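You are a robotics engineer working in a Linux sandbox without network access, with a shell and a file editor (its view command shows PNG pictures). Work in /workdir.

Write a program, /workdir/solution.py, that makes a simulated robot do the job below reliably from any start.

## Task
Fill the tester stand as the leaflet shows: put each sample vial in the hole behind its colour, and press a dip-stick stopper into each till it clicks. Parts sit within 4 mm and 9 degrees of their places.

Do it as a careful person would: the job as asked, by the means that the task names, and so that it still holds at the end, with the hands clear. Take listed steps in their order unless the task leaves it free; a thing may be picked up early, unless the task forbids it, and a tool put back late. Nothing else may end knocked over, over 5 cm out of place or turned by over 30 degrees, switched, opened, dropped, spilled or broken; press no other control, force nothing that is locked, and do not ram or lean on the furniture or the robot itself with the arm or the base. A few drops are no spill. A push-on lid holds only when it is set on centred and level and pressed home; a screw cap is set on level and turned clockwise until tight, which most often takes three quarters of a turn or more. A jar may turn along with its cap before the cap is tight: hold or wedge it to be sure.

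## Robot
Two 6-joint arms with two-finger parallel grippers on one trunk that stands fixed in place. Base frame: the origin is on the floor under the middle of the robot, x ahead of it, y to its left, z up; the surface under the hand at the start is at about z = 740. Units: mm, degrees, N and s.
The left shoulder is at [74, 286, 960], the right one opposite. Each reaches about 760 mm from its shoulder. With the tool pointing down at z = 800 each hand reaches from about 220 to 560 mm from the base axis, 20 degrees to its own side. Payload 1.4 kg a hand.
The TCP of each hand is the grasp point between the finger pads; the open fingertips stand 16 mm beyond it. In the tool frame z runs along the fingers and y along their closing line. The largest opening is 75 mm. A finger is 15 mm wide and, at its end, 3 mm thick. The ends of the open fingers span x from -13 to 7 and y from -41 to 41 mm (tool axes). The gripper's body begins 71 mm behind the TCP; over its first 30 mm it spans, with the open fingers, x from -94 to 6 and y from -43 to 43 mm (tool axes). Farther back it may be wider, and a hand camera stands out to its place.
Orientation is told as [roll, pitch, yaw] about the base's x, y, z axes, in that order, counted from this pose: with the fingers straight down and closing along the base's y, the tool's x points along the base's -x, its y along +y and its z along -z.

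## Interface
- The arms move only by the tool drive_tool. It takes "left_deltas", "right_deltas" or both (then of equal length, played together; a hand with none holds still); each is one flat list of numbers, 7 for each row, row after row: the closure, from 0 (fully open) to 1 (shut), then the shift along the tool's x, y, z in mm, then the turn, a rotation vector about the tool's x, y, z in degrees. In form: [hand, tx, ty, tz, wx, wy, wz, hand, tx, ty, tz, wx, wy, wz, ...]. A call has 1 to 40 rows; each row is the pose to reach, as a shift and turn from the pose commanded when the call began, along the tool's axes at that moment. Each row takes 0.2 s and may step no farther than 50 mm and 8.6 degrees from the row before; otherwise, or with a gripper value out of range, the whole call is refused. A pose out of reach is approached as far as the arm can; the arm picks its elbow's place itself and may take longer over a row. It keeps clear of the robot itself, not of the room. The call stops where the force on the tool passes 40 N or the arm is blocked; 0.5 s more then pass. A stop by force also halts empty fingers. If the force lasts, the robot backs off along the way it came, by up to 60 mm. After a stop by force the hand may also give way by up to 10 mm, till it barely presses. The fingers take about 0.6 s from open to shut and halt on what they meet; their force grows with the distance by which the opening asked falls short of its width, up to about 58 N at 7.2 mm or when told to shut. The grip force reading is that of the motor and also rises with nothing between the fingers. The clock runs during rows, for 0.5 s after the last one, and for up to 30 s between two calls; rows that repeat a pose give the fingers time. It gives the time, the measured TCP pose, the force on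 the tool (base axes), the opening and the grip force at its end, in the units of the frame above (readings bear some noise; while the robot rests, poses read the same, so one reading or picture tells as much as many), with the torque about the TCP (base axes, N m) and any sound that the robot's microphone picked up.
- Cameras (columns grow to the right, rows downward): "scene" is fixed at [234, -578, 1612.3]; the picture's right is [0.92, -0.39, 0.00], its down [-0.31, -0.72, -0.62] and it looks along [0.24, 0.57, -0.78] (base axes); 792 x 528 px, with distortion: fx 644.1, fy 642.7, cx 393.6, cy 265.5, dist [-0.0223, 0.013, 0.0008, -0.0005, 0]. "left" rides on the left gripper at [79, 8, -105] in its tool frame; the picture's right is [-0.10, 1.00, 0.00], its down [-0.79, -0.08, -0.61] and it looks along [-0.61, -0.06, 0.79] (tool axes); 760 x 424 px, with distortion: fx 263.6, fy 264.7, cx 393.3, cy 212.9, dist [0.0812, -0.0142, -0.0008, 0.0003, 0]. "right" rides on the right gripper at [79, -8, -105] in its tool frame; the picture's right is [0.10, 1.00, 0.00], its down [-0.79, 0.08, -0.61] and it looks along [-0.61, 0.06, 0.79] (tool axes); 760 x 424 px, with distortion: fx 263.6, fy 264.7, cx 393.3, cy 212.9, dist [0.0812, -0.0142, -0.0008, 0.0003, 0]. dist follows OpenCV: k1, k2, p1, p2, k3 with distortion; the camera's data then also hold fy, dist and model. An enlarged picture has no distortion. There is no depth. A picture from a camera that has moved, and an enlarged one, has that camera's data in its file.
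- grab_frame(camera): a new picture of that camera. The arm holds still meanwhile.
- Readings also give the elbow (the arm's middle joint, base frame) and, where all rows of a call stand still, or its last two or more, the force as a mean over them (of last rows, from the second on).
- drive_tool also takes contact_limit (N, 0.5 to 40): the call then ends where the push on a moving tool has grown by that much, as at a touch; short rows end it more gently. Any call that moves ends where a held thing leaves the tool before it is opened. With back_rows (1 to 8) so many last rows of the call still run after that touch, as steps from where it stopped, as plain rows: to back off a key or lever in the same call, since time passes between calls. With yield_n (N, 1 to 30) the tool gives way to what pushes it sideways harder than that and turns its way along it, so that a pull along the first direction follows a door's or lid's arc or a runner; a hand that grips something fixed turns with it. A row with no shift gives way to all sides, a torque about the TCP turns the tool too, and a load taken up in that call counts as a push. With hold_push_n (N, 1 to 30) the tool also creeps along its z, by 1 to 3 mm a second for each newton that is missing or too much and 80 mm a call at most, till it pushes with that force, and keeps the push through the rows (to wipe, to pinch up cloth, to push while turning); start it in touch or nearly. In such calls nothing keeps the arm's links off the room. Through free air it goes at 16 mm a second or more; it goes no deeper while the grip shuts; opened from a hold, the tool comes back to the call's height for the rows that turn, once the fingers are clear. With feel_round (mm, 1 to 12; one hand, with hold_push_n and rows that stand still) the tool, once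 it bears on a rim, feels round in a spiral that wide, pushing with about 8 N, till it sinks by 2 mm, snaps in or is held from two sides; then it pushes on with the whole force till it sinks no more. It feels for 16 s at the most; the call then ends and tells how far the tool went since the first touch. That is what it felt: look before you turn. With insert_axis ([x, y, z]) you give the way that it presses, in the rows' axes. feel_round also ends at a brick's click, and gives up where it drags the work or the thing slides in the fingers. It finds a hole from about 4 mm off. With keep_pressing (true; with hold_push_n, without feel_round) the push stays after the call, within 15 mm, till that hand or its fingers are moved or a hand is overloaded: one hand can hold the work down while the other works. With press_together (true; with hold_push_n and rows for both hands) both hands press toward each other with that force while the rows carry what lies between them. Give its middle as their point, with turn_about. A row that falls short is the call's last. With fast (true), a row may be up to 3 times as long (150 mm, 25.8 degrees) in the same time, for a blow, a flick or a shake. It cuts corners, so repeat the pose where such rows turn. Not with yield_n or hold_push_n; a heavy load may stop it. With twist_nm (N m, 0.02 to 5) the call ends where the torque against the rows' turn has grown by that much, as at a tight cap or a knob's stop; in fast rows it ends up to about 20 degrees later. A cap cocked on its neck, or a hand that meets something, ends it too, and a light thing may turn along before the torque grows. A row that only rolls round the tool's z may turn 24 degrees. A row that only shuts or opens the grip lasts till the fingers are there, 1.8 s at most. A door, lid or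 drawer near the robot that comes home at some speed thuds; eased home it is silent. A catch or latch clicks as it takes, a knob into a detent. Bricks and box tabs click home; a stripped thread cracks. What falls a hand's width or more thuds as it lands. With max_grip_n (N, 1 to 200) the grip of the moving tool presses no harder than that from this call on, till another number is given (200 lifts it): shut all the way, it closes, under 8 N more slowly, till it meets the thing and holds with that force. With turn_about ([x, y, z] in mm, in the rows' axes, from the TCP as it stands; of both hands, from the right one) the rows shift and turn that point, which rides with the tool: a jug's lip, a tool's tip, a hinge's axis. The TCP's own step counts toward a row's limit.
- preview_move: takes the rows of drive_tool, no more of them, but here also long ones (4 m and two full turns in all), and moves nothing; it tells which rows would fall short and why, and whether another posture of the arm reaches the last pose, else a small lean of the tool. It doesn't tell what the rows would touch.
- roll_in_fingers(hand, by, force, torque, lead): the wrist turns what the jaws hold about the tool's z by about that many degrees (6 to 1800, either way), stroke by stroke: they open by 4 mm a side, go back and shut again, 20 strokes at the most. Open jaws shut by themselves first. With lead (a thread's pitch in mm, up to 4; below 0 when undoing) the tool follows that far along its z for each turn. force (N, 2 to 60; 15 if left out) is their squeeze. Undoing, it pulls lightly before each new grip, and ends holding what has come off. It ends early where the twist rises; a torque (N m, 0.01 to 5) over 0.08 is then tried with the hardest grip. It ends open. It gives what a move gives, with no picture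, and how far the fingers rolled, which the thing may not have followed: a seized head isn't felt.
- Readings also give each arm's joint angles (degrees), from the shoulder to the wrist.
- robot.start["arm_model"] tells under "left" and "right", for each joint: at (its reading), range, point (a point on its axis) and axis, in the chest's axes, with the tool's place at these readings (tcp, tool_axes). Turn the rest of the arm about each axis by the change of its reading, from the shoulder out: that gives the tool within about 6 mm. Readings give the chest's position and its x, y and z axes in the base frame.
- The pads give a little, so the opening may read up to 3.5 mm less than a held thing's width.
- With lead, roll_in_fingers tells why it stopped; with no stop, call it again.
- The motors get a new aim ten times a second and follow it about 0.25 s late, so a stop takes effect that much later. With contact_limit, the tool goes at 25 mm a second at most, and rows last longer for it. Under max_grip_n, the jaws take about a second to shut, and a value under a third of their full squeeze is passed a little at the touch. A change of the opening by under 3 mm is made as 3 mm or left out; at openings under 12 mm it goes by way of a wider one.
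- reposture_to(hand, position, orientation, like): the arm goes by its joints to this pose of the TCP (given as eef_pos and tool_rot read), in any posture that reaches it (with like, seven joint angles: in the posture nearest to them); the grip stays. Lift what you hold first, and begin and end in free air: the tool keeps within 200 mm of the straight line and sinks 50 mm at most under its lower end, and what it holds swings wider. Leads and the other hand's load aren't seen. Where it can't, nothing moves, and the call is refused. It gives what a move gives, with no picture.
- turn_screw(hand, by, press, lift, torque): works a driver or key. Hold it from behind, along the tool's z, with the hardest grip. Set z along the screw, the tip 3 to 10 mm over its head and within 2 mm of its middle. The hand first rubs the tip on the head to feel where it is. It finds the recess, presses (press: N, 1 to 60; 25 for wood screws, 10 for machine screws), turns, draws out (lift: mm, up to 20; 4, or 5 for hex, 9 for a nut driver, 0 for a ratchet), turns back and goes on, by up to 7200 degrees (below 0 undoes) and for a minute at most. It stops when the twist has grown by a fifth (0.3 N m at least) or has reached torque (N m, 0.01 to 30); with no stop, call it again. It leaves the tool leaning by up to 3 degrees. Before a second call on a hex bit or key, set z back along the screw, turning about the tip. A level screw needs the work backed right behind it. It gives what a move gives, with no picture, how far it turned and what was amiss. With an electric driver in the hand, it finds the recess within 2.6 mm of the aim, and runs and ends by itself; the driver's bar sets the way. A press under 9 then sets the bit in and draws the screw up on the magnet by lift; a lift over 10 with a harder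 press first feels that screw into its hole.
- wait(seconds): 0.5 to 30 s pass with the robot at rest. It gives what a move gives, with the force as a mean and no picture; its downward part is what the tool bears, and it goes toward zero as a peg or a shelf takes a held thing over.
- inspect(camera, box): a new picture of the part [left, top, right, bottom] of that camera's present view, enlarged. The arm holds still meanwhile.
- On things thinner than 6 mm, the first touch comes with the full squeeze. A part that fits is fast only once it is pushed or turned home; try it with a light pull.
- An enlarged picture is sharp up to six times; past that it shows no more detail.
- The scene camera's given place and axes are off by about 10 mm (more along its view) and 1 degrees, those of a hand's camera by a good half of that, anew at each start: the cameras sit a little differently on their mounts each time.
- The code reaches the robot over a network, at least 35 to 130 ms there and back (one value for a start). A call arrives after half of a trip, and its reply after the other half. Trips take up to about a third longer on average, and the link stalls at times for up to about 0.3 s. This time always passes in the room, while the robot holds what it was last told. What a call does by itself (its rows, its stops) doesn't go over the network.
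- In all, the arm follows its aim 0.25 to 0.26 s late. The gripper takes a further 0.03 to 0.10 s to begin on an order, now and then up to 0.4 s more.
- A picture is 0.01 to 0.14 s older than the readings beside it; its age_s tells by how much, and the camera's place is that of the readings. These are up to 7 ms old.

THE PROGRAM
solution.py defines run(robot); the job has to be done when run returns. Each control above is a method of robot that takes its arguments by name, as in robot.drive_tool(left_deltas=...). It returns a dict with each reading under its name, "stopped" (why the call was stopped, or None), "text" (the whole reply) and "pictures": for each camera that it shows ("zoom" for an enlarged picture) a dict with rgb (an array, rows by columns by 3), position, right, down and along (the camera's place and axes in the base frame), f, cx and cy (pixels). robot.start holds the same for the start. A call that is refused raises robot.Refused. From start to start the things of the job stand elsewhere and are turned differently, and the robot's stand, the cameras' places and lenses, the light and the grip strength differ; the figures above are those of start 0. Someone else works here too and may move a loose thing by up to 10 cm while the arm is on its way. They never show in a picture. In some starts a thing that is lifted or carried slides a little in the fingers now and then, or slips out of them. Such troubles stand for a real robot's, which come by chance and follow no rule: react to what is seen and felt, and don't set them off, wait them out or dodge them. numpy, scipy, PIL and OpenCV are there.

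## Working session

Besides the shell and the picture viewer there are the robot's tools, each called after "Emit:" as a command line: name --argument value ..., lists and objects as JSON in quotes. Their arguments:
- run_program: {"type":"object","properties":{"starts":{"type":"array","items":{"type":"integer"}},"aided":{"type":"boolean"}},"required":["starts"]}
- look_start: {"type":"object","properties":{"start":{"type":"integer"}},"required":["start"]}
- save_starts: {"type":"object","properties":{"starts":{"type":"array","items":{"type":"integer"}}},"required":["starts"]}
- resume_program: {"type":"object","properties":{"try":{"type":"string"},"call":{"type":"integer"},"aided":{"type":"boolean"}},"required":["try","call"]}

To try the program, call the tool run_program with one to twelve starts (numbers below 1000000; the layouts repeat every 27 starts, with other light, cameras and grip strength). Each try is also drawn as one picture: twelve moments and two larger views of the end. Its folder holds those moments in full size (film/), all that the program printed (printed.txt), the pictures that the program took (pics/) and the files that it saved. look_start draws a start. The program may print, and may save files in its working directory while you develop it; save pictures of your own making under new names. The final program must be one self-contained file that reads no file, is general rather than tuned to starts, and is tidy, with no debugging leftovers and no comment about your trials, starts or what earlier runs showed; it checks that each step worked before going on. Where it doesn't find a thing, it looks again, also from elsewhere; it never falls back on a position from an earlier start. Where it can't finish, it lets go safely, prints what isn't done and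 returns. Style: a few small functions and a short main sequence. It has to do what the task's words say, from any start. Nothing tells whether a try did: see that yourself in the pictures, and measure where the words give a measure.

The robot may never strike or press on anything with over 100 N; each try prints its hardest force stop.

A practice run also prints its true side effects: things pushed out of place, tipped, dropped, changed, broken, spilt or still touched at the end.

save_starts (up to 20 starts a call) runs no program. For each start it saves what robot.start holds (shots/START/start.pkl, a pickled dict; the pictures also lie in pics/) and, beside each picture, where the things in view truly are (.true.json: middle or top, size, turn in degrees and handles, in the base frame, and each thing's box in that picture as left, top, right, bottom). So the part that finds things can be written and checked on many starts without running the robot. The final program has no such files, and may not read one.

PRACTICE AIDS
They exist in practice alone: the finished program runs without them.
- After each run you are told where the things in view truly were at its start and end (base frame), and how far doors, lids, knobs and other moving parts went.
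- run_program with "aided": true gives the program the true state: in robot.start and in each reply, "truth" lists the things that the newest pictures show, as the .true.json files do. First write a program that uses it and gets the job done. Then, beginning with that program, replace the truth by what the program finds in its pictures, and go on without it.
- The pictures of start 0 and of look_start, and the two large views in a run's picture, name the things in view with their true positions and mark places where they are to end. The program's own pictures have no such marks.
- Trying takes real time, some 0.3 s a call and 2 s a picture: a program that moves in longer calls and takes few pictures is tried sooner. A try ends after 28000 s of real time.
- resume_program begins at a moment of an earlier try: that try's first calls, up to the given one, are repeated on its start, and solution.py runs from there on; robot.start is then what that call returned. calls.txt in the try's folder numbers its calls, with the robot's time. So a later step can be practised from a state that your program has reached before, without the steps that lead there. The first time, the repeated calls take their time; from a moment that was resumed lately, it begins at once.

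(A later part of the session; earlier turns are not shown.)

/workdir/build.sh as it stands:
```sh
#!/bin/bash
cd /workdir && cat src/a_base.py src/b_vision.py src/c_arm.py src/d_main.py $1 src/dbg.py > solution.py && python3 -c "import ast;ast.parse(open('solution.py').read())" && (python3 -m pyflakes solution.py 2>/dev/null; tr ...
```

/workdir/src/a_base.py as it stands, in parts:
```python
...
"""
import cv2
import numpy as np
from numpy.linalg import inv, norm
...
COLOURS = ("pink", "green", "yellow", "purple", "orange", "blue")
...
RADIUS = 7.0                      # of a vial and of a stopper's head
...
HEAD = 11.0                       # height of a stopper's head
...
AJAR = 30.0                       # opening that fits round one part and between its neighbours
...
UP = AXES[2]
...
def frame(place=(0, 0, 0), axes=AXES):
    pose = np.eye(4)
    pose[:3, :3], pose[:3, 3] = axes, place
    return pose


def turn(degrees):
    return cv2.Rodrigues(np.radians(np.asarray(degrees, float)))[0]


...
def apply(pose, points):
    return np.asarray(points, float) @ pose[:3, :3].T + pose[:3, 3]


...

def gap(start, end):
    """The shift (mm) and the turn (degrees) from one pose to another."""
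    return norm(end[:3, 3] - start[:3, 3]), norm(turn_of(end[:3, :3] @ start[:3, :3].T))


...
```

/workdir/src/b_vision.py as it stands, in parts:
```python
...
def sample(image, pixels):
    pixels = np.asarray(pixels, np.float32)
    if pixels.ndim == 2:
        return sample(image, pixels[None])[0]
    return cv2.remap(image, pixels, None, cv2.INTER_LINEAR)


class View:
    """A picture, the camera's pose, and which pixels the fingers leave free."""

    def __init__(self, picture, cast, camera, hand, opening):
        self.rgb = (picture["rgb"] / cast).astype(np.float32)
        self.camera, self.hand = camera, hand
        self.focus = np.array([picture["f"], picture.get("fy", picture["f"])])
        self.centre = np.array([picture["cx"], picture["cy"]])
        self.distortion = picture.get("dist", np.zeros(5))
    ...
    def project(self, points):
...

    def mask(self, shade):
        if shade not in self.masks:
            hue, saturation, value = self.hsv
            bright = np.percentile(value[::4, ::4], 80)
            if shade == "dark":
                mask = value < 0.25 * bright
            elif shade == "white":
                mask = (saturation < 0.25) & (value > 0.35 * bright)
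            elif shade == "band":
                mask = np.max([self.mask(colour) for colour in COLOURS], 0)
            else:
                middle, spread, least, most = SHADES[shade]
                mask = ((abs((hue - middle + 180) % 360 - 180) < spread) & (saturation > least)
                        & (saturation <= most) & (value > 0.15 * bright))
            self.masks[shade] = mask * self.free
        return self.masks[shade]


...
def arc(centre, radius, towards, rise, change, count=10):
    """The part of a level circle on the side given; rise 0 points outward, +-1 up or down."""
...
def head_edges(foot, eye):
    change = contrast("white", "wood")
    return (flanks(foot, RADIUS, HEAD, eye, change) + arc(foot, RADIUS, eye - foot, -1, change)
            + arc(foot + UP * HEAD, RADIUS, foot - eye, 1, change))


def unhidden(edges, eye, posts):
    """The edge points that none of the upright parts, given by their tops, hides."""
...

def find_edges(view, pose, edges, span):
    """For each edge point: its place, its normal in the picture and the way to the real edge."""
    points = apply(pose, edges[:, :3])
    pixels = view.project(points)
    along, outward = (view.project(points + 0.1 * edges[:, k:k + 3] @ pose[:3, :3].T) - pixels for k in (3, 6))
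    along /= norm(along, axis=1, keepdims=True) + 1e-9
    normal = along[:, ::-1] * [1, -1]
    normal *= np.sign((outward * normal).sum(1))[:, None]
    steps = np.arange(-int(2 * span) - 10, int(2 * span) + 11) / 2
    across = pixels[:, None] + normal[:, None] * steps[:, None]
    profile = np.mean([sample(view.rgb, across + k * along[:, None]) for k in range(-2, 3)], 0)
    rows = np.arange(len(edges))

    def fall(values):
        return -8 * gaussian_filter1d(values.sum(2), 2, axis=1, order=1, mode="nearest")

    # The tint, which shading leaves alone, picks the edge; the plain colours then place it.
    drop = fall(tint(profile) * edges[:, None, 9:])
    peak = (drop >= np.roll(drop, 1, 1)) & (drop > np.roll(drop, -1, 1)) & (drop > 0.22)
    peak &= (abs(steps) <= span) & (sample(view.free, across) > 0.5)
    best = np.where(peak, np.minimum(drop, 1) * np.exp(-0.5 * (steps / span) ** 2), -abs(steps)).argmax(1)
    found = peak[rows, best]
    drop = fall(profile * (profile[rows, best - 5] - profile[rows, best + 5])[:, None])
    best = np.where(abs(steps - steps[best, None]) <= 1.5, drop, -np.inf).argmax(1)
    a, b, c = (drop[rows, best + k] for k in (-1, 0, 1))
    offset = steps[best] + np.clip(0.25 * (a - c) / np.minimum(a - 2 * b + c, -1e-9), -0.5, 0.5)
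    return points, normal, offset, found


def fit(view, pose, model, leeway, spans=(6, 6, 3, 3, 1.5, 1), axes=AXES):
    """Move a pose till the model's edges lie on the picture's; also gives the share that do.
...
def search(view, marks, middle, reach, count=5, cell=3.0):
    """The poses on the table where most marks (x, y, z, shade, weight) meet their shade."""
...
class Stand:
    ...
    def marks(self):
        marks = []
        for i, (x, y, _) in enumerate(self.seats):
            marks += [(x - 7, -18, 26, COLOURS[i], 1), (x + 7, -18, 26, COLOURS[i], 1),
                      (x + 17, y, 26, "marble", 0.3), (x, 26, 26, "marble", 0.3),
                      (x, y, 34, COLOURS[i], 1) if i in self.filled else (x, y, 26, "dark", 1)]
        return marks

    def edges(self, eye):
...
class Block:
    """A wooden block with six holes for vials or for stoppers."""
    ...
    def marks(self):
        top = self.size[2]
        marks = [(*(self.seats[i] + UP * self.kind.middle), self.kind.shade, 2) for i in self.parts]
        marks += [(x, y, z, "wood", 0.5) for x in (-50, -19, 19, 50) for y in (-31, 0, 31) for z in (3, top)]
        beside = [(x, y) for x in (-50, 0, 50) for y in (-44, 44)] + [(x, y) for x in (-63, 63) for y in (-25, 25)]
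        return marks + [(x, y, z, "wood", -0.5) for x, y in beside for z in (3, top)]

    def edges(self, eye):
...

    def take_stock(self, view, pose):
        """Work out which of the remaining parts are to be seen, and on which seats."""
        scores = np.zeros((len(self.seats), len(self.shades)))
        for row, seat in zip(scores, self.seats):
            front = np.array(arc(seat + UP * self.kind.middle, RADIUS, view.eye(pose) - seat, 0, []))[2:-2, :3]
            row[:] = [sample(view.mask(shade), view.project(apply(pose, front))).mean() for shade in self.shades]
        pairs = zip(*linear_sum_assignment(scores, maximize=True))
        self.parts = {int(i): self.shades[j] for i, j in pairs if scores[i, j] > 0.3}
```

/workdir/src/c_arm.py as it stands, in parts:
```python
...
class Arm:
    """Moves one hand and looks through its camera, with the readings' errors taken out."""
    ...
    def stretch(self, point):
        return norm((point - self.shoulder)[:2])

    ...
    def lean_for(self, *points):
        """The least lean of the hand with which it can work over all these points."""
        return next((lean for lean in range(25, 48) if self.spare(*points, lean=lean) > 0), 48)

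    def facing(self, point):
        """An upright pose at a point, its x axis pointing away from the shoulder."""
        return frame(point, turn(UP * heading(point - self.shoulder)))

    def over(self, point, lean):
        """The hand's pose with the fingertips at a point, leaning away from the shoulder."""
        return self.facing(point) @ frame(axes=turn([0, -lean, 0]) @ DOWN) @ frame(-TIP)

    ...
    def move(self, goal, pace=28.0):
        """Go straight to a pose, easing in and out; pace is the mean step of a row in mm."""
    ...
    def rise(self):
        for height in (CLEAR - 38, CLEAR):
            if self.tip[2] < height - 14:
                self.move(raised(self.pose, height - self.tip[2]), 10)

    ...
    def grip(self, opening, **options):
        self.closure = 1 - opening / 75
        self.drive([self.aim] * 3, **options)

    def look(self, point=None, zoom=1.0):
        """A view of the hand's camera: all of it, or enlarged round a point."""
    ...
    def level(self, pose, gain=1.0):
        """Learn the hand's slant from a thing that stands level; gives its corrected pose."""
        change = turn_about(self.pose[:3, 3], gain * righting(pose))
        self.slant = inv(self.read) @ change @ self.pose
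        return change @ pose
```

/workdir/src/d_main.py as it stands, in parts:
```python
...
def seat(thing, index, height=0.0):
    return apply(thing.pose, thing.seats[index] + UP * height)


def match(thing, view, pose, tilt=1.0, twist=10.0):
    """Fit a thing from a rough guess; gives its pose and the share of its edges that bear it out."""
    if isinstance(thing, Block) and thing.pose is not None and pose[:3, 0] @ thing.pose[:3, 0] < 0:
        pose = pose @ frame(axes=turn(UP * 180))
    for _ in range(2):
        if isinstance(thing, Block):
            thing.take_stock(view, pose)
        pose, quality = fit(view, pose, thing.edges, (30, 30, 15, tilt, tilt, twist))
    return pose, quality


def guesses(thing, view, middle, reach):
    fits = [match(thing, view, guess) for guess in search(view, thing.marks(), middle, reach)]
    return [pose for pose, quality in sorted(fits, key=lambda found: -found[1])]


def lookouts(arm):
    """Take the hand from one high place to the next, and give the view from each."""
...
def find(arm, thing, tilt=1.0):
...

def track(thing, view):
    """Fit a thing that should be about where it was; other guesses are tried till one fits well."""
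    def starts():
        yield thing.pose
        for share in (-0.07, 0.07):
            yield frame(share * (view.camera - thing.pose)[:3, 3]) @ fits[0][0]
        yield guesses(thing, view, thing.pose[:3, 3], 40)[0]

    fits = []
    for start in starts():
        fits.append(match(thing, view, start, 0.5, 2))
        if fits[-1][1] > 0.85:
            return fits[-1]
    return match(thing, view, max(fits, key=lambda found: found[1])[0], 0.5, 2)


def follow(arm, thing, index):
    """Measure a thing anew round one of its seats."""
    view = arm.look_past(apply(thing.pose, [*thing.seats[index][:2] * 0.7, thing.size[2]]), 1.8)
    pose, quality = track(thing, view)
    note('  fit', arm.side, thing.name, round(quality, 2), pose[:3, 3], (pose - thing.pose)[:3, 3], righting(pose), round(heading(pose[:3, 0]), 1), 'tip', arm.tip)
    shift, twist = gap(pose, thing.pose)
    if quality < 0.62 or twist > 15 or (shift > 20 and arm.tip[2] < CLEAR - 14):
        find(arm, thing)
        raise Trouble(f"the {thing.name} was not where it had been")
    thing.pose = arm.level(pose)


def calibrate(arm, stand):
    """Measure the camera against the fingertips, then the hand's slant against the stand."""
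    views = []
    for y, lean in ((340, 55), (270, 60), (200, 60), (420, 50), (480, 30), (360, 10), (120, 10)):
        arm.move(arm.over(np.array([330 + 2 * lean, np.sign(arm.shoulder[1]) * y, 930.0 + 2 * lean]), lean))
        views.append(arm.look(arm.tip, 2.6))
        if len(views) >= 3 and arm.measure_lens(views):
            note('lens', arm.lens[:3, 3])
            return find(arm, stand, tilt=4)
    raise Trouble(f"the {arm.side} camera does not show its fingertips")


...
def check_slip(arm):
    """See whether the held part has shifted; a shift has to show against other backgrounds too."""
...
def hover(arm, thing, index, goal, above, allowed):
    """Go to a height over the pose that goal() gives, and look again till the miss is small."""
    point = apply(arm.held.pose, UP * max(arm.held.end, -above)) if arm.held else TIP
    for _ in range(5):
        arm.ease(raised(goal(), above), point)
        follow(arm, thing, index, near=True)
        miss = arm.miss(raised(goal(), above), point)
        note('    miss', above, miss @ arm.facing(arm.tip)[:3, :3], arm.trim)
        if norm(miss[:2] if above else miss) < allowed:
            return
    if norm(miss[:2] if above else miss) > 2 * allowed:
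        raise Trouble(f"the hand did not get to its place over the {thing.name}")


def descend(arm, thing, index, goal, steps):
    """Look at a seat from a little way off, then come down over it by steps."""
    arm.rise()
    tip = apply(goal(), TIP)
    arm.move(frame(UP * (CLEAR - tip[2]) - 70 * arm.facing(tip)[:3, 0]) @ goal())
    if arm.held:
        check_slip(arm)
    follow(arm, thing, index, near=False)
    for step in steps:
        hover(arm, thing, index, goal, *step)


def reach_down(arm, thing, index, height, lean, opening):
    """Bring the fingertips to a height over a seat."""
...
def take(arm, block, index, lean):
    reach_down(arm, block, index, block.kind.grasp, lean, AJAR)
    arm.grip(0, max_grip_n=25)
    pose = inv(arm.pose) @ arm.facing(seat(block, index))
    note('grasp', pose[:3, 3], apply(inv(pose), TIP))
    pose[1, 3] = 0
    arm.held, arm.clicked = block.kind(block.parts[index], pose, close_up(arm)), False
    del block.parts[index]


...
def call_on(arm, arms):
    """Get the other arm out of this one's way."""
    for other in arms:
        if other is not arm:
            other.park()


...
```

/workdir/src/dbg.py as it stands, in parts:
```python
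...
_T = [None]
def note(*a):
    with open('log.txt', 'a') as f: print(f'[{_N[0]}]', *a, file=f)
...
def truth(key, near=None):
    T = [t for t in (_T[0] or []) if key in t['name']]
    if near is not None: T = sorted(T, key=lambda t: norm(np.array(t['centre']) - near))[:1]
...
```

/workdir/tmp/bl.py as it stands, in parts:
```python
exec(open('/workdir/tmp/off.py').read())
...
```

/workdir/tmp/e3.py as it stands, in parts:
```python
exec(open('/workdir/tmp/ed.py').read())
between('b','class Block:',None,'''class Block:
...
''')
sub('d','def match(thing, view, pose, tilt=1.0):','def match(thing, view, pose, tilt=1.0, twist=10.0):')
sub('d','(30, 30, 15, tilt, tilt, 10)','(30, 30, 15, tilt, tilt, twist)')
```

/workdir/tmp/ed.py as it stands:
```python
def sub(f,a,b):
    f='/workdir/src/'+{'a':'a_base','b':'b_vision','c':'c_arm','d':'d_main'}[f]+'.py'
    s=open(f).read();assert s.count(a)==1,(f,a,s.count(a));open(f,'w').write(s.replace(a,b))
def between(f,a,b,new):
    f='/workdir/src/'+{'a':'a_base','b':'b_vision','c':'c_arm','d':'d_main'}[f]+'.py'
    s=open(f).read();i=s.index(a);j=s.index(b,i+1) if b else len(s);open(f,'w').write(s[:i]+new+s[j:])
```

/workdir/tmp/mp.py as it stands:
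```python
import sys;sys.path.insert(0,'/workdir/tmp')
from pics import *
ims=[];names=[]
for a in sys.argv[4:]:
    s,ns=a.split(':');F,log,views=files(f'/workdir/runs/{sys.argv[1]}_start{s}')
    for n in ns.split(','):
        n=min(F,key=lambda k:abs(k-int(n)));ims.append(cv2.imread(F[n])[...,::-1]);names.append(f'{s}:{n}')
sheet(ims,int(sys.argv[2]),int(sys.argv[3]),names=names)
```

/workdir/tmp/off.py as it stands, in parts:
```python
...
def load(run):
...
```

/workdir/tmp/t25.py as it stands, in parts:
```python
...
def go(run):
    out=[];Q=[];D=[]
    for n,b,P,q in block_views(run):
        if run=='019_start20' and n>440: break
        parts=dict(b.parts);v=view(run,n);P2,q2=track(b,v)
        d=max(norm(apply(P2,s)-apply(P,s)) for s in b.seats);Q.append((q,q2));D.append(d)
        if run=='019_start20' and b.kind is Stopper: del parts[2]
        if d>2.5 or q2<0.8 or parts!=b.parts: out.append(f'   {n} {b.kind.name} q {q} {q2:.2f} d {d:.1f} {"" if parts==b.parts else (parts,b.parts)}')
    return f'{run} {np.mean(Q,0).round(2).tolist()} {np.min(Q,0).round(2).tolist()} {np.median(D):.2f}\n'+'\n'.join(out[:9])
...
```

```bash
cd /workdir && cat > tmp/e4.py <<'E'
exec(open('/workdir/tmp/ed.py').read())
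between('b','    def take_stock',None,'''    def take_stock(self, view, pose):
        """Work out which seat each of the remaining parts stands on, if on any."""
        eye = view.eye(pose)
        fronts = [np.array(arc(seat + UP * self.kind.middle, RADIUS, eye - seat, 0, []))[2:-2] for seat in self.seats]

        def cover(mask, front):
            return sample(mask, view.project(apply(pose, front[:, :3]))).sum() if len(front) else 0

        scores = np.array([[cover(view.mask(shade), front) for shade in self.shades] for front in fronts])
        pairs = dict(zip(*linear_sum_assignment(scores, maximize=True)))
        self.parts = {}
        for i, j in pairs.items():
            in_sight = unhidden(fronts[i], eye, [self.seats[k] + UP * self.kind.top for k in pairs if k != i])
            if scores[i, j] >= 0.3 * (cover(view.free, in_sight) - 2):
                self.parts[int(i)] = self.shades[j]


''')
sub('b','''        marks = [(*(self.seats[i] + UP * self.kind.middle), self.kind.shade, 2) for i in self.parts]''','''        marks = [(*(seat + UP * self.kind.middle), self.kind.shade, len(self.shades) / 3) for seat in self.seats]''')
between('d','def match','def guesses','''def match(thing, view, pose, tilt=1.0):
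    """Fit a thing from a rough guess; gives its pose and the share of its edges that bear it out."""
    for _ in range(3):
        thing.take_stock(view, pose)
        pose, quality = fit(view, pose, thing.edges, (30, 30, 15, tilt, tilt, 10))
    return pose, quality


''')
sub('d','''    for _ in range(3):
        thing.take_stock(view, pose)
''','''    if isinstance(thing, Block) and thing.pose is not None and pose[:3, 0] @ thing.pose[:3, 0] < 0:
        pose = pose @ frame(axes=turn(UP * 180))
    for _ in range(3):
        if isinstance(thing, Block):
            thing.take_stock(view, pose)
''')
between('d','def track','def follow','''def track(thing, view):
    """Fit a thing that should be about where it was; other guesses are tried till one fits well."""
    def starts():
        yield thing.pose
        for share in (0, -0.07, 0.07):
            yield frame(share * (view.camera - thing.pose)[:3, 3]) @ fits[0][0]
        for guess in search(view, thing.marks(), thing.pose[:3, 3], 36, count=3):
            yield frame(guess[:3, 3], thing.pose[:3, :3])
            yield fits[-1][0]

    fits = []
    for start in starts():
        fits.append(fit(view, start, thing.edges, (20, 20, 15, 0.7, 0.7, 3)))
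        if fits[-1][1] > 0.87:
            break
    return max(fits, key=lambda found: found[1])


''')
sub('d','follow(arm, thing, index, near=True)','follow(arm, thing, index)')
sub('d','follow(arm, thing, index, near=False)','follow(arm, thing, index)')
# sweep
sub('b','''def find_edges(view, pose, edges, span):
    """For each edge point: its place, its normal in the picture and the way to the real edge."""
    points = apply(pose, edges[:, :3])
''','''def outline(view, pose, edges):
    """For each edge point: its place, its pixel and its outward normal in the picture."""
    points = apply(pose, edges[:, :3])
''')
sub('b','''    normal *= np.sign((outward * normal).sum(1))[:, None]
''','''    return points, pixels, normal * np.sign((outward * normal).sum(1))[:, None]


def sweep(view, pose, model, shifts):
    """For each of many shifts of a small model: how well edges of any colour run along its own."""
    _, pixels, normal = outline(view, pose, np.array(model(view.eye(pose))))
    moves = view.project(pose[:3, 3] + shifts) - view.project(pose[:3, 3])
    return (sample(view.grain, pixels + moves[:, None]) * doubled(*normal.T)).sum(2).mean(1)


def find_edges(view, pose, edges, span):
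    """For each edge point: its place, its normal in the picture and the way to the real edge."""
    points, pixels, normal = outline(view, pose, edges)
''')
sub('b','''class View:''','''def doubled(x, y):
    """A direction at twice its angle, so that opposite ones become alike."""
    return np.stack([x * x - y * y, 2 * x * y], -1)


class View:''')
sub('b','''    def mask(self, shade):''','''    @cached_property
    def grain(self):
        """At each pixel, the doubled direction across the edge that runs there."""
        light = np.log(cv2.GaussianBlur(self.rgb, (0, 0), 0.9) + 20)
        slopes = doubled(*np.gradient(light, axis=(1, 0))).mean(2)
        slopes = cv2.GaussianBlur(slopes, (0, 0), 1.2)
        return slopes / (norm(slopes, axis=2, keepdims=True) + 0.012 ** 2) * self.free[..., None]

    def mask(self, shade):''')
sub('a','import cv2\n','from functools import cached_property\n\nimport cv2\n')
sub('a','def gap(','''def lattice(*ticks):
    return np.stack(np.meshgrid(*ticks), -1).reshape(-1, len(ticks))


def gap(''')
sub('d','def calibrate','''def find_leaning(arm, block):
    """Look from three sides for a stopper that leans by its block, and give it a seat there."""
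    def head(eye):
        return head_edges(np.zeros(3), eye) + arc(UP * HEAD, RADIUS, eye, -1, np.zeros(4))

    views, found = [], []
    for side in (-80, 0, 80):
        arm.move(arm.over(apply(arm.facing(block.pose[:3, 3]), [-100, side, 150]), 30))
        views.append(arm.look(apply(block.pose, UP * 35), 2.3))
        block.pose = arm.level(pose := track(block, views[-1])[0])
        views[-1].camera = inv(pose) @ views[-1].camera
    shifts = lattice(*[np.arange(-12, 12, 1.2)] * 3)
    for middle in lattice(range(-84, 85, 24), range(-60, 61, 24), [block.size[2] - 6]):
        scores = np.min([sweep(view, frame(middle), head, shifts) for view in views], 0)
        scores *= np.any(abs(middle + shifts)[:, :2] > np.array(block.size[:2]) / 2, 1)
        found.append((scores.max(), middle + shifts[scores.argmax()]))
    note('EVENT leaning', sorted(found, key=lambda one: -one[0])[:5])
    score, place = max(found, key=lambda one: one[0])
    if score > 0.55:
        block.parts[len(block.seats)] = "white"
        block.seats.append(place)


def calibrate''')
E
python3 tmp/e4.py; sed -i 's/ or parts!=b.parts//; s/ {"" if parts==b.parts else (parts,b.parts)}//; s/^        parts=dict(b.parts);v=/        if run=="019_start20" and b.kind is Stopper: del b.parts[2]\n        parts=dict(b.parts);v=/; /del parts\[2\]/d' tmp/t25.py; python3 tmp/t25.py
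cat > tmp/x_lean.py <<'E'

def run(robot):
    arms = left, right = Arm(robot, "left"), Arm(robot, "right")
    stand = Stand()
    blocks = vials, stoppers = Block(Vial, 16, 5, 8.4, COLOURS), Block(Stopper, 46, 46, 6.1, ["white"] * 6)
    for arm, block in ((right, stoppers), (left, vials)):
        call_on(arm, arms)
        calibrate(arm, stand)
        find(arm, block)
        note(block.parts)
        if block is stoppers: find_leaning(arm, block)
        for k in range(3):
            index = max(block.parts)
            take(arm, block, index, max(30, arm.lean_for(seat(block, index))))
            arm.rise()
            note(truth('dip', arm.tip))
            check_slip(arm)
            arm.move(frame((seat(stand, 3) - arm.tip) * [0.5, 0.5, 0] + [-40 - 45 * k, 0, 0]) @ arm.pose)
            arm.grip(AJAR); arm.held = None
        for view in lookouts(arm):
            for t in _T[0]:
                if t['tilt'] > 30 and ('dip' in t['name'] or 'sample' in t['name']) and arm.stretch(np.array(t['centre'])) < 520:
                    note('LYING', t); arm.look(np.array(t['centre']), 2.8)
E
./build.sh tmp/x_lean.py
```

```text
multiprocessing.pool.RemoteTraceback: 
"""
Traceback (most recent call last):
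  File "/workdir/tmp/t25.py", line 8, in go
    parts=dict(b.parts);v=view(run,n);P2,q2=track(b,v)
                                            ~~~~~^^^^^
  File "<string>", line 738, in track
  File "<string>", line 324, in fit
  File "<string>", line 295, in find_edges
NameError: name 'along' is not defined
"""

The above exception was the direct cause of the following exception:

Traceback (most recent call last):
  File "/workdir/tmp/t25.py", line 14, in <module>
    for r in p.map(go,['019_start20001','019_start20','019_start37','019_start1000','016_start29','016_start300002','015_start6','015_start13']): print(r)
             ~~~~~^^^^^^^^^^^^^^^^^^^^^^^^^^^^^^^^^^^^^^^^^^^^^^^^^^^^^^^^^^^^^^^^^^^^^^^^^^^^^^^^^^^^^^^^^^^^^^^^^^^^^^^^^^^^^^^^^^^^^^^^^^^^^^
NameError: name 'along' is not defined
```

Emit:
run_program --starts '[20,47,74]' --aided true

```text
start 20: the program ran to its end; ended at 13 s after 9 calls; force stops 0; side effects: none; picture: runs/020_start20/film.png
truly, at the start (base frame, mm): marble tester stand middle [530.0, 13.0, 753.0], turned -109.0 degrees; pink sample vial middle [398.0, 152.0, 768.0], turned -62.0 degrees; green sample vial middle [382.0, 100.0, 768.0], turned -62.0 degrees; yellow sample vial middle [380.0, 185.0, 768.0], turned -62.0 degrees; purple sample vial middle [346.0, 167.0, 768.0], turned -62.0 degrees; orange sample vial middle [416.0, 118.0, 768.0], turned -62.0 degrees; blue sample vial middle [364.0, 134.0, 768.0], turned -62.0 degrees; dip-stick stopper middle [530.0, -158.0, 772.0], turned -77.0 degrees; dip-stick stopper middle [538.0, -195.0, 772.0], turned -77.0 degrees; dip-stick stopper middle [534.0, -256.0, 772.0], turned 33.0 degrees; dip-stick stopper middle [567.0, -149.0, 772.0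], turned -77.0 degrees; dip-stick stopper middle [576.0, -186.0, 772.0], turned -77.0 degrees; dip-stick stopper middle [584.0, -224.0, 772.0], turned -77.0 degrees; vial block middle [381.0, 143.0, 748.0], turned -62.0 degrees; yellow roll-on bottle middle [445.0, -460.0, 773.0], turned -90.0 degrees; purple roll-on bottle middle [445.0, -404.0, 773.0], turned -90.0 degrees
truly, at the end (base frame, mm): marble tester stand middle [530.0, 13.0, 753.0], turned -109.0 degrees; pink sample vial middle [398.0, 152.0, 768.0], turned -62.0 degrees; green sample vial middle [382.0, 100.0, 768.0], turned -62.0 degrees; yellow sample vial middle [380.0, 185.0, 768.0], turned -62.0 degrees; purple sample vial middle [346.0, 167.0, 768.0], turned -62.0 degrees; orange sample vial middle [416.0, 118.0, 768.0], turned -62.0 degrees; blue sample vial middle [364.0, 134.0, 768.0], turned -62.0 degrees; dip-stick stopper middle [530.0, -158.0, 772.0], turned -77.0 degrees; dip-stick stopper middle [538.0, -195.0, 772.0], turned -77.0 degrees; dip-stick stopper middle [534.0, -256.0, 772.0], turned 33.0 degrees; dip-stick stopper middle [567.0, -149.0, 772.0], turned -77.0 degrees; dip-stick stopper middle [576.0, -186.0, 772.0], turned -77.0 degrees; dip-stick stopper middle [584.0, -224.0, 772.0], turned -77.0 degrees; blue roll-on bottle middle [445.0, -348.0, 773.0], turned -90.0 degrees; stopper block middle [557.0, -191.0, 763.0], turned -77.0 degrees; vial block middle [381.0, 143.0, 748.0], turned -62.0 degrees
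CRASH NameError("name 'along' is not defined")

start 47: the program ran to its end; ended at 12 s after 9 calls; force stops 0; side effects: none; picture: runs/020_start47/film.png
truly, at the start (base frame, mm): marble tester stand middle [530.0, 13.0, 753.0], turned -109.0 degrees; pink sample vial middle [398.0, 152.0, 768.0], turned -62.0 degrees; green sample vial middle [382.0, 100.0, 768.0], turned -62.0 degrees; yellow sample vial middle [380.0, 185.0, 768.0], turned -62.0 degrees; purple sample vial middle [346.0, 167.0, 768.0], turned -62.0 degrees; orange sample vial middle [416.0, 118.0, 768.0], turned -62.0 degrees; blue sample vial middle [364.0, 134.0, 768.0], turned -62.0 degrees; dip-stick stopper middle [530.0, -158.0, 772.0], turned -77.0 degrees; dip-stick stopper middle [538.0, -195.0, 772.0], turned -77.0 degrees; dip-stick stopper middle [534.0, -256.0, 772.0], turned 33.0 degrees; dip-stick stopper middle [567.0, -149.0, 772.0], turned -77.0 degrees; dip-stick stopper middle [576.0, -186.0, 772.0], turned -77.0 degrees; dip-stick stopper middle [584.0, -224.0, 772.0], turned -77.0 degrees; yellow roll-on bottle middle [445.0, -460.0, 773.0], turned -90.0 degrees; purple roll-on bottle middle [445.0, -404.0, 773.0], turned -90.0 degrees; green roll-on bottle middle [505.0, -460.0, 773.0], turned -90.0 degrees
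truly, at the end (base frame, mm): marble tester stand middle [530.0, 13.0, 753.0], turned -109.0 degrees; pink sample vial middle [398.0, 152.0, 768.0], turned -62.0 degrees; green sample vial middle [382.0, 100.0, 768.0], turned -62.0 degrees; yellow sample vial middle [380.0, 185.0, 768.0], turned -62.0 degrees; purple sample vial middle [346.0, 167.0, 768.0], turned -62.0 degrees; orange sample vial middle [416.0, 118.0, 768.0], turned -62.0 degrees; blue sample vial middle [364.0, 134.0, 768.0], turned -62.0 degrees; dip-stick stopper middle [530.0, -158.0, 772.0], turned -77.0 degrees; dip-stick stopper middle [538.0, -195.0, 772.0], turned -77.0 degrees; dip-stick stopper middle [534.0, -256.0, 772.0], turned 33.0 degrees; dip-stick stopper middle [567.0, -149.0, 772.0], turned -77.0 degrees; dip-stick stopper middle [576.0, -186.0, 772.0], turned -77.0 degrees; dip-stick stopper middle [584.0, -224.0, 772.0], turned -77.0 degrees; blue roll-on bottle middle [445.0, -348.0, 773.0], turned -90.0 degrees; stopper block middle [557.0, -191.0, 763.0], turned -77.0 degrees; vial block middle [381.0, 143.0, 748.0], turned -62.0 degrees
CRASH NameError("name 'along' is not defined")

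start 74: the program ran to its end; ended at 13 s after 9 calls; force stops 0; side effects: none; picture: runs/020_start74/film.png
truly, at the start (base frame, mm): marble tester stand middle [530.0, 13.0, 753.0], turned -109.0 degrees; pink sample vial middle [398.0, 152.0, 768.0], turned -62.0 degrees; green sample vial middle [382.0, 100.0, 768.0], turned -62.0 degrees; yellow sample vial middle [380.0, 185.0, 768.0], turned -62.0 degrees; purple sample vial middle [346.0, 167.0, 768.0], turned -62.0 degrees; orange sample vial middle [416.0, 118.0, 768.0], turned -62.0 degrees; blue sample vial middle [364.0, 134.0, 768.0], turned -62.0 degrees; dip-stick stopper middle [530.0, -158.0, 772.0], turned -77.0 degrees; dip-stick stopper middle [538.0, -195.0, 772.0], turned -77.0 degrees; dip-stick stopper middle [534.0, -256.0, 772.0], turned 33.0 degrees; dip-stick stopper middle [567.0, -149.0, 772.0], turned -77.0 degrees; dip-stick stopper middle [576.0, -186.0, 772.0], turned -77.0 degrees; dip-stick stopper middle [584.0, -224.0, 772.0], turned -77.0 degrees; vial block middle [381.0, 143.0, 748.0], turned -62.0 degrees; yellow roll-on bottle middle [445.0, -460.0, 773.0], turned -90.0 degrees; purple roll-on bottle middle [445.0, -404.0, 773.0], turned -90.0 degrees
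truly, at the end (base frame, mm): marble tester stand middle [530.0, 13.0, 753.0], turned -109.0 degrees; pink sample vial middle [398.0, 152.0, 768.0], turned -62.0 degrees; green sample vial middle [382.0, 100.0, 768.0], turned -62.0 degrees; yellow sample vial middle [380.0, 185.0, 768.0], turned -62.0 degrees; purple sample vial middle [346.0, 167.0, 768.0], turned -62.0 degrees; orange sample vial middle [416.0, 118.0, 768.0], turned -62.0 degrees; blue sample vial middle [364.0, 134.0, 768.0], turned -62.0 degrees; dip-stick stopper middle [530.0, -158.0, 772.0], turned -77.0 degrees; dip-stick stopper middle [538.0, -195.0, 772.0], turned -77.0 degrees; dip-stick stopper middle [534.0, -256.0, 772.0], turned 33.0 degrees; dip-stick stopper middle [567.0, -149.0, 772.0], turned -77.0 degrees; dip-stick stopper middle [576.0, -186.0, 772.0], turned -77.0 degrees; dip-stick stopper middle [584.0, -224.0, 772.0], turned -77.0 degrees; blue roll-on bottle middle [445.0, -348.0, 773.0], turned -90.0 degrees; stopper block middle [557.0, -191.0, 763.0], turned -77.0 degrees; vial block middle [381.0, 143.0, 748.0], turned -62.0 degrees
CRASH NameError("name 'along' is not defined")
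```

```bash
cd /workdir && for s in 20 47 74; do echo == $s; grep -vE " fit |miss|LYING" runs/020_start$s/log.txt | head -12 | sed 's/np.float64//g; s/array//g' | cut -c1-290; grep LYING runs/020_start$s/log.txt | sed -E "s/.*'name': //; s/'size.*'yaw'//; s/'foot.*//" | sort | uniq -c; done
```

```text
== 20
[7] lens [  78.2   -5.  -105.4]
[9] EVENT CRASH NameError("name 'along' is not defined")
[9] Traceback (most recent call last):
  File "solution.py", line 1066, in run
    try: _run(_Spy(robot))
         ~~~~^^^^^^^^^^^^^
  File "solution.py", line 1019, in run
    calibrate(arm, stand)
    ~~~~~~~~~^^^^^^^^^^^^
  File "solution.py", line 787, in calibrate
    return find(arm, stand, tilt=4)
  File "solution.py", line 717, in find
== 47
[7] lens [  77.7   -8.9 -105.7]
[9] EVENT CRASH NameError("name 'along' is not defined")
[9] Traceback (most recent call last):
  File "solution.py", line 1066, in run
    try: _run(_Spy(robot))
         ~~~~^^^^^^^^^^^^^
  File "solution.py", line 1019, in run
    calibrate(arm, stand)
    ~~~~~~~~~^^^^^^^^^^^^
  File "solution.py", line 787, in calibrate
    return find(arm, stand, tilt=4)
  File "solution.py", line 717, in find
== 74
[7] lens [ 67.8  -3.7 -95. ]
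[9] EVENT CRASH NameError("name 'along' is not defined")
[9] Traceback (most recent call last):
  File "solution.py", line 1066, in run
    try: _run(_Spy(robot))
         ~~~~^^^^^^^^^^^^^
  File "solution.py", line 1019, in run
    calibrate(arm, stand)
    ~~~~~~~~~^^^^^^^^^^^^
  File "solution.py", line 787, in calibrate
    return find(arm, stand, tilt=4)
  File "solution.py", line 717, in find
```

```bash
cd /workdir && cat > tmp/chk.py <<'E'
import dis,builtins,types,sys,re
src=open('/workdir/solution.py').read();code=compile(src,'solution.py','exec');G={};exec(code,G)
used=set()
def walk(c):
    for i in dis.get_instructions(c):
        if i.opname in('LOAD_GLOBAL','LOAD_NAME','LOAD_ATTR'): used.add(i.argval)
        if i.opname=='LOAD_GLOBAL' and i.argval not in G and not hasattr(builtins,i.argval): print('UNDEFINED',i.argval,'in',c.co_name)
    for k in c.co_consts:
        if isinstance(k,types.CodeType): walk(k)
walk(code)
if len(sys.argv)>1: print('unused',[n for n in set(G)|set(re.findall(r'def (\w+)',src)) if n not in used and not n.startswith('_')])
E
cat > build.sh <<'E'
#!/bin/bash
cd /workdir && cat src/a_base.py src/b_vision.py src/c_arm.py src/d_main.py $1 src/dbg.py > solution.py && python3 tmp/chk.py
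E
python3 - <<'E'
exec(open('/workdir/tmp/ed.py').read())
sub('b','''sample(view.rgb, across + k * along[:, None])''','''sample(view.rgb, across + normal[:, None, ::-1] * [k, -k])''')
E
./build.sh tmp/x_lean.py; python3 tmp/t25.py
```

```text
019_start20001 [0.89, 0.97] [0.63, 0.9] 0.13
   390 stopper q 0.69 1.00 d 12.1
   392 stopper q 0.68 0.99 d 8.5
   394 stopper q 0.68 0.99 d 6.7
   396 stopper q 0.64 0.96 d 7.8
   398 stopper q 0.64 0.99 d 7.5
   400 stopper q 0.65 0.97 d 7.3
   402 stopper q 0.65 0.98 d 7.6
   404 stopper q 0.63 0.97 d 7.9
019_start20 [0.77, 0.95] [0.62, 0.88] 0.10

019_start37 [0.89, 0.97] [0.7, 0.9] 0.11

019_start1000 [0.89, 0.97] [0.71, 0.88] 0.10

016_start29 [0.93, 0.98] [0.83, 0.94] 0.11

016_start300002 [0.89, 0.96] [0.77, 0.8] 0.11

015_start6 [0.88, 0.97] [0.7, 0.88] 0.14

015_start13 [0.92, 0.98] [0.78, 0.91] 0.10
```

Emit:
run_program --starts '[20,47,74]' --aided true

```text
start 20: the program ran to its end; ended at 42 s after 38 calls; force stops 0; side effects: none; picture: runs/021_start20/film.png
truly, at the start (base frame, mm): marble tester stand middle [530.0, 13.0, 753.0], turned -109.0 degrees; pink sample vial middle [398.0, 152.0, 768.0], turned -62.0 degrees; green sample vial middle [382.0, 100.0, 768.0], turned -62.0 degrees; yellow sample vial middle [380.0, 185.0, 768.0], turned -62.0 degrees; purple sample vial middle [346.0, 167.0, 768.0], turned -62.0 degrees; orange sample vial middle [416.0, 118.0, 768.0], turned -62.0 degrees; blue sample vial middle [364.0, 134.0, 768.0], turned -62.0 degrees; dip-stick stopper middle [530.0, -158.0, 772.0], turned -77.0 degrees; dip-stick stopper middle [538.0, -195.0, 772.0], turned -77.0 degrees; dip-stick stopper middle [534.0, -256.0, 772.0], turned 33.0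 degrees; dip-stick stopper middle [567.0, -149.0, 772.0], turned -77.0 degrees; dip-stick stopper middle [576.0, -186.0, 772.0], turned -77.0 degrees; dip-stick stopper middle [584.0, -224.0, 772.0], turned -77.0 degrees; vial block middle [381.0, 143.0, 748.0], turned -62.0 degrees; yellow roll-on bottle middle [445.0, -460.0, 773.0], turned -90.0 degrees; purple roll-on bottle middle [445.0, -404.0, 773.0], turned -90.0 degrees
truly, at the end (base frame, mm): marble tester stand middle [530.0, 13.0, 753.0], turned -109.0 degrees; pink sample vial middle [398.0, 152.0, 768.0], turned -62.0 degrees; green sample vial middle [382.0, 100.0, 768.0], turned -62.0 degrees; yellow sample vial middle [380.0, 185.0, 768.0], turned -62.0 degrees; purple sample vial middle [346.0, 167.0, 768.0], turned -62.0 degrees; orange sample vial middle [416.0, 118.0, 768.0], turned -62.0 degrees; blue sample vial middle [364.0, 134.0, 768.0], turned -62.0 degrees; dip-stick stopper middle [530.0, -158.0, 772.0], turned -77.0 degrees; dip-stick stopper middle [539.0, -195.0, 772.0], turned -77.0 degrees; dip-stick stopper middle [549.0, -280.0, 747.0], turned 53.0 degrees; dip-stick stopper middle [567.0, -150.0, 772.0], turned -77.0 degrees; dip-stick stopper middle [576.0, -187.0, 772.0], turned -77.0 degrees; dip-stick stopper middle [584.0, -224.0, 772.0], turned -77.0 degrees; stopper block middle [557.0, -191.0, 763.0], turned -77.0 degrees; red roll-on bottle middle [505.0, -348.0, 773.0], turned -90.0 degrees; blue roll-on bottle middle [445.0, -348.0, 773.0], turned -90.0 degrees
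CRASH Trouble('the part is not in the fingers')

start 47: the program ran to its end; ended at 37 s after 32 calls; force stops 0; side effects: none; picture: runs/021_start47/film.png
truly, at the start (base frame, mm): marble tester stand middle [530.0, 13.0, 753.0], turned -109.0 degrees; pink sample vial middle [398.0, 152.0, 768.0], turned -62.0 degrees; green sample vial middle [382.0, 100.0, 768.0], turned -62.0 degrees; yellow sample vial middle [380.0, 185.0, 768.0], turned -62.0 degrees; purple sample vial middle [346.0, 167.0, 768.0], turned -62.0 degrees; orange sample vial middle [416.0, 118.0, 768.0], turned -62.0 degrees; blue sample vial middle [364.0, 134.0, 768.0], turned -62.0 degrees; dip-stick stopper middle [530.0, -158.0, 772.0], turned -77.0 degrees; dip-stick stopper middle [538.0, -195.0, 772.0], turned -77.0 degrees; dip-stick stopper middle [534.0, -256.0, 772.0], turned 33.0 degrees; dip-stick stopper middle [567.0, -149.0, 772.0], turned -77.0 degrees; dip-stick stopper middle [576.0, -186.0, 772.0], turned -77.0 degrees; dip-stick stopper middle [584.0, -224.0, 772.0], turned -77.0 degrees; yellow roll-on bottle middle [445.0, -460.0, 773.0], turned -90.0 degrees; purple roll-on bottle middle [445.0, -404.0, 773.0], turned -90.0 degrees; green roll-on bottle middle [505.0, -460.0, 773.0], turned -90.0 degrees
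truly, at the end (base frame, mm): marble tester stand middle [530.0, 13.0, 753.0], turned -109.0 degrees; pink sample vial middle [398.0, 152.0, 768.0], turned -62.0 degrees; green sample vial middle [382.0, 100.0, 768.0], turned -62.0 degrees; yellow sample vial middle [380.0, 185.0, 768.0], turned -62.0 degrees; purple sample vial middle [346.0, 167.0, 768.0], turned -62.0 degrees; orange sample vial middle [416.0, 118.0, 768.0], turned -62.0 degrees; blue sample vial middle [364.0, 134.0, 768.0], turned -62.0 degrees; dip-stick stopper middle [530.0, -158.0, 772.0], turned -77.0 degrees; dip-stick stopper middle [539.0, -195.0, 772.0], turned -77.0 degrees; dip-stick stopper middle [586.0, -289.0, 747.0], turned 115.0 degrees; dip-stick stopper middle [567.0, -150.0, 772.0], turned -77.0 degrees; dip-stick stopper middle [576.0, -187.0, 772.0], turned -77.0 degrees; dip-stick stopper middle [584.0, -224.0, 772.0], turned -77.0 degrees; stopper block middle [557.0, -191.0, 763.0], turned -77.0 degrees; red roll-on bottle middle [505.0, -348.0, 773.0], turned -90.0 degrees; blue roll-on bottle middle [445.0, -348.0, 773.0], turned -90.0 degrees
CRASH Trouble('the part is not in the fingers')

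start 74: the program ran to its end; ended at 42 s after 38 calls; force stops 0; side effects: none; picture: runs/021_start74/film.png
truly, at the start (base frame, mm): marble tester stand middle [530.0, 13.0, 753.0], turned -109.0 degrees; pink sample vial middle [398.0, 152.0, 768.0], turned -62.0 degrees; green sample vial middle [382.0, 100.0, 768.0], turned -62.0 degrees; yellow sample vial middle [380.0, 185.0, 768.0], turned -62.0 degrees; purple sample vial middle [346.0, 167.0, 768.0], turned -62.0 degrees; orange sample vial middle [416.0, 118.0, 768.0], turned -62.0 degrees; blue sample vial middle [364.0, 134.0, 768.0], turned -62.0 degrees; dip-stick stopper middle [530.0, -158.0, 772.0], turned -77.0 degrees; dip-stick stopper middle [538.0, -195.0, 772.0], turned -77.0 degrees; dip-stick stopper middle [534.0, -256.0, 772.0], turned 33.0 degrees; dip-stick stopper middle [567.0, -149.0, 772.0], turned -77.0 degrees; dip-stick stopper middle [576.0, -186.0, 772.0], turned -77.0 degrees; dip-stick stopper middle [584.0, -224.0, 772.0], turned -77.0 degrees; vial block middle [381.0, 143.0, 748.0], turned -62.0 degrees; yellow roll-on bottle middle [445.0, -460.0, 773.0], turned -90.0 degrees; purple roll-on bottle middle [445.0, -404.0, 773.0], turned -90.0 degrees
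truly, at the end (base frame, mm): marble tester stand middle [530.0, 13.0, 753.0], turned -109.0 degrees; pink sample vial middle [398.0, 152.0, 768.0], turned -62.0 degrees; green sample vial middle [382.0, 100.0, 768.0], turned -62.0 degrees; yellow sample vial middle [380.0, 185.0, 768.0], turned -62.0 degrees; purple sample vial middle [346.0, 167.0, 768.0], turned -62.0 degrees; orange sample vial middle [416.0, 118.0, 768.0], turned -62.0 degrees; blue sample vial middle [364.0, 134.0, 768.0], turned -62.0 degrees; dip-stick stopper middle [530.0, -159.0, 772.0], turned -77.0 degrees; dip-stick stopper middle [538.0, -196.0, 772.0], turned -77.0 degrees; dip-stick stopper middle [574.0, -276.0, 747.0], turned -74.0 degrees; dip-stick stopper middle [566.0, -150.0, 772.0], turned -76.0 degrees; dip-stick stopper middle [575.0, -187.0, 772.0], turned -76.0 degrees; dip-stick stopper middle [584.0, -224.0, 772.0], turned -76.0 degrees; stopper block middle [557.0, -192.0, 763.0], turned -77.0 degrees; red roll-on bottle middle [505.0, -348.0, 773.0], turned -90.0 degrees; blue roll-on bottle middle [445.0, -348.0, 773.0], turned -90.0 degrees
CRASH Trouble('the part is not in the fingers')
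```

```bash
cd /workdir && for s in 20 47 74; do echo == $s; grep -vE " fit |miss|LYING| find |lens" runs/021_start$s/log.txt | head -6 | sed 's/np.float64//g; s/array//g' | cut -c1-250; grep -E "CRASH" runs/021_start$s/log.txt; grep LYING runs/021_start$s/log.txt | sed -E "s/.*'name': //; s/'size.*'yaw'//; s/'foot.*//" | sort | uniq -c; done
```

```text
== 20
[13] {0: 'white', 1: 'white', 3: 'white', 4: 'white', 5: 'white'}
[19] EVENT leaning [((0.6921712132752839), ([ 62.4, -39.6,  43.6])), ((0.36364729222973535), ([ 58.8, -49.2,  50.8])), ((0.2630704956072329), ([-48., -36.,  28.])), ((0.25926560261550163), ([22.8, 39.6, 28. ])), ((0.25792964287414794), ([-19.2,  39.6
[38] grasp [ 5.5 -0.3 18.4] [-2.   0.3  2. ]
[38] EVENT CRASH Trouble('the part is not in the fingers')
[38] Traceback (most recent call last):
  File "solution.py", line 1066, in run
[38] EVENT CRASH Trouble('the part is not in the fingers')
== 47
[13] {0: 'white', 1: 'white', 2: 'white', 4: 'white', 5: 'white'}
[19] EVENT leaning [((0.6706943809000406), ([-62.4,  39.6,  43.6])), ((0.3970442144567864), ([-58.8,  48. ,  50.8])), ((0.2664758474174123), ([ -1.2, -36. ,  32.8])), ((0.25366444574669067), ([ 39.6, -36. ,  32.8])), ((0.24673670510986928), ([ 19.2, 
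[32] grasp [ 4.1  1.8 17.8] [-3.  -1.8  0.7]
[32] EVENT CRASH Trouble('the part is not in the fingers')
[32] Traceback (most recent call last):
  File "solution.py", line 1066, in run
[32] EVENT CRASH Trouble('the part is not in the fingers')
== 74
[13] {0: 'white', 1: 'white', 3: 'white', 4: 'white', 5: 'white'}
[19] EVENT leaning [((0.6509132472754925), ([ 62.4, -39.6,  43.6])), ((0.3040834029132085), ([ 58.8, -49.2,  50.8])), ((0.2510803423769517), ([-19.2,  38.4,  28. ])), ((0.23261342253991707), ([ 44.4, -36. ,  41.2])), ((0.225630991113422), ([43.2, 37.
[38] grasp [ 8.2 -0.9 17.6] [0.6 0.9 2.7]
[38] EVENT CRASH Trouble('the part is not in the fingers')
[38] Traceback (most recent call last):
  File "solution.py", line 1066, in run
[38] EVENT CRASH Trouble('the part is not in the fingers')
```

```bash
cd /workdir && python3 - <<'E'
import pickle
for s in (20,47,74):
    L,V=pickle.load(open(f'/workdir/runs/021_start{s}/log.pkl','rb'))
    last=None
    for n,k,kw,r in L:
        for t in r.get('truth') or []:
            if 'dip' in t['name'] and t['centre'][1]<-245:
                c=(t['centre'],t['tilt'],t['yaw'],t['foot_top_z'])
                if c!=last: print(s,n,c)
                last=c
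    print(L[-1][3]['text'][:300])
E
grep -E "miss" runs/021_start20/log.txt | cut -c1-100;python3 tmp/mp.py 021 3 560 20:19,27,37 47:19,31 74:37
```

```text
20 1 ([534.0, -256.0, 772.0], 11, 33.0, [746.0, 797.0])
20 28 ([549.0, -280.0, 747.0], 90, 53.0, [737.0, 757.0])
clock: 41.9
left_eef_pos: [292.9, 374.4, 965.5]
left_tool_rot: [0.4, -4.7, 18.0]
left_force: [-0.4, 0.0, -0.4]
left_mean force: [-0.57, -0.4, 0.17]
left_torque: [0.03, 0.02, 0.07]
left_width: 75.0
left_grip_force: 0.0
left_joint angles: [-17.5, -0.7, 0.0, 107.9, 68.1, 90.4, 0.4]
left_elbow: [75.8, 3
47 1 ([534.0, -256.0, 772.0], 11, 33.0, [746.0, 797.0])
47 30 ([537.0, -256.0, 772.0], 23, 34.0, [746.0, 797.0])
47 31 ([543.0, -255.0, 769.0], 60, 39.0, [750.0, 789.0])
47 32 ([586.0, -289.0, 747.0], 90, 115.0, [738.0, 756.0])
clock: 37.1
left_eef_pos: [293.9, 375.9, 966.3]
left_tool_rot: [0.0, -4.5, 18.0]
left_force: [1.5, 0.1, -0.6]
left_mean force: [0.46, 0.58, 0.16]
left_torque: [-0.04, 0.01, -0.05]
left_width: 75.1
left_grip_force: 0.1
left_joint angles: [-18.0, -0.2, 0.0, 107.3, 68.4, 90.0, 0.0]
left_elbow: [78.0, 3
74 1 ([534.0, -256.0, 772.0], 11, 33.0, [746.0, 797.0])
74 28 ([571.0, -264.0, 747.0], 88, 103.0, [736.0, 757.0])
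74 29 ([573.0, -273.0, 747.0], 90, -74.0, [737.0, 757.0])
74 30 ([574.0, -276.0, 747.0], 90, -74.0, [738.0, 756.0])
clock: 41.9
left_eef_pos: [293.3, 376.4, 965.9]
left_tool_rot: [0.3, -4.7, 17.9]
left_force: [-0.2, 0.6, 0.0]
left_mean force: [-0.62, -0.44, -0.07]
left_torque: [0.02, 0.04, 0.0]
left_width: 75.0
left_grip_force: 0.1
left_joint angles: [-17.9, -0.5, 0.0, 107.6, 68.1, 90.3, 0.0]
left_elbow: [77.0, 3
[23]     miss 36 [-0.2  7.4 -0.9] [ 0.4 -0.3  0.2]
[25]     miss 20 [2.9 2.1 3.5] [-0.2 -0.8 -0.8]
[27]     miss 8 [ 2.4 -0.7  1.7] [-0.6 -0.7 -1.3]
[29]     miss 0 [ 0.9 -0.8  2.3] [-0.9 -0.6 -1.9]
[31]     miss 0 [ 1.  -0.8  2.3] [-1.1 -0.4 -2.4]
[33]     miss 0 [ 0.9 -0.8  2.3] [-1.2 -0.3 -2.8]
[35]     miss 0 [ 1.  -0.9  2.3] [-1.4 -0.2 -3.3]
[37]     miss 0 [ 1.  -0.8  2.3] [-1.5 -0.1 -3.7]
```

View /workdir/tmp/a.png

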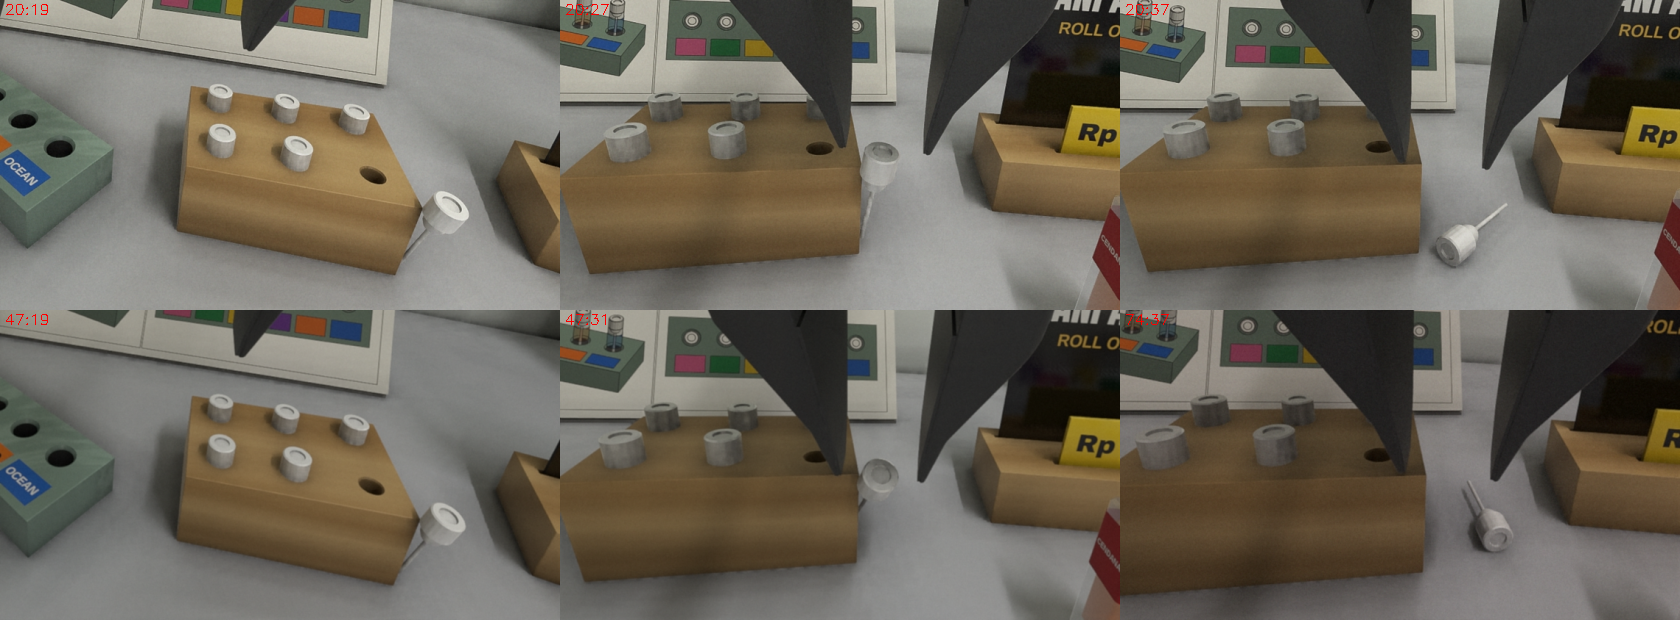

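```bash
cd /workdir && python3 - <<'E'
exec(open('/workdir/tmp/ed.py').read())
sub('d','''    reach_down(arm, block, index, block.kind.grasp, lean, AJAR)
''','''    """Grip a part on its seat; one that only leans there would fall at a touch on the block."""
    height = block.kind.grasp if index < 6 else min(block.size[2] + 4.5 - block.seats[index][2], 7)
    reach_down(arm, block, index, height, lean, AJAR)
''')
E
./build.sh tmp/x_lean.py
```

```text
(no output)
```

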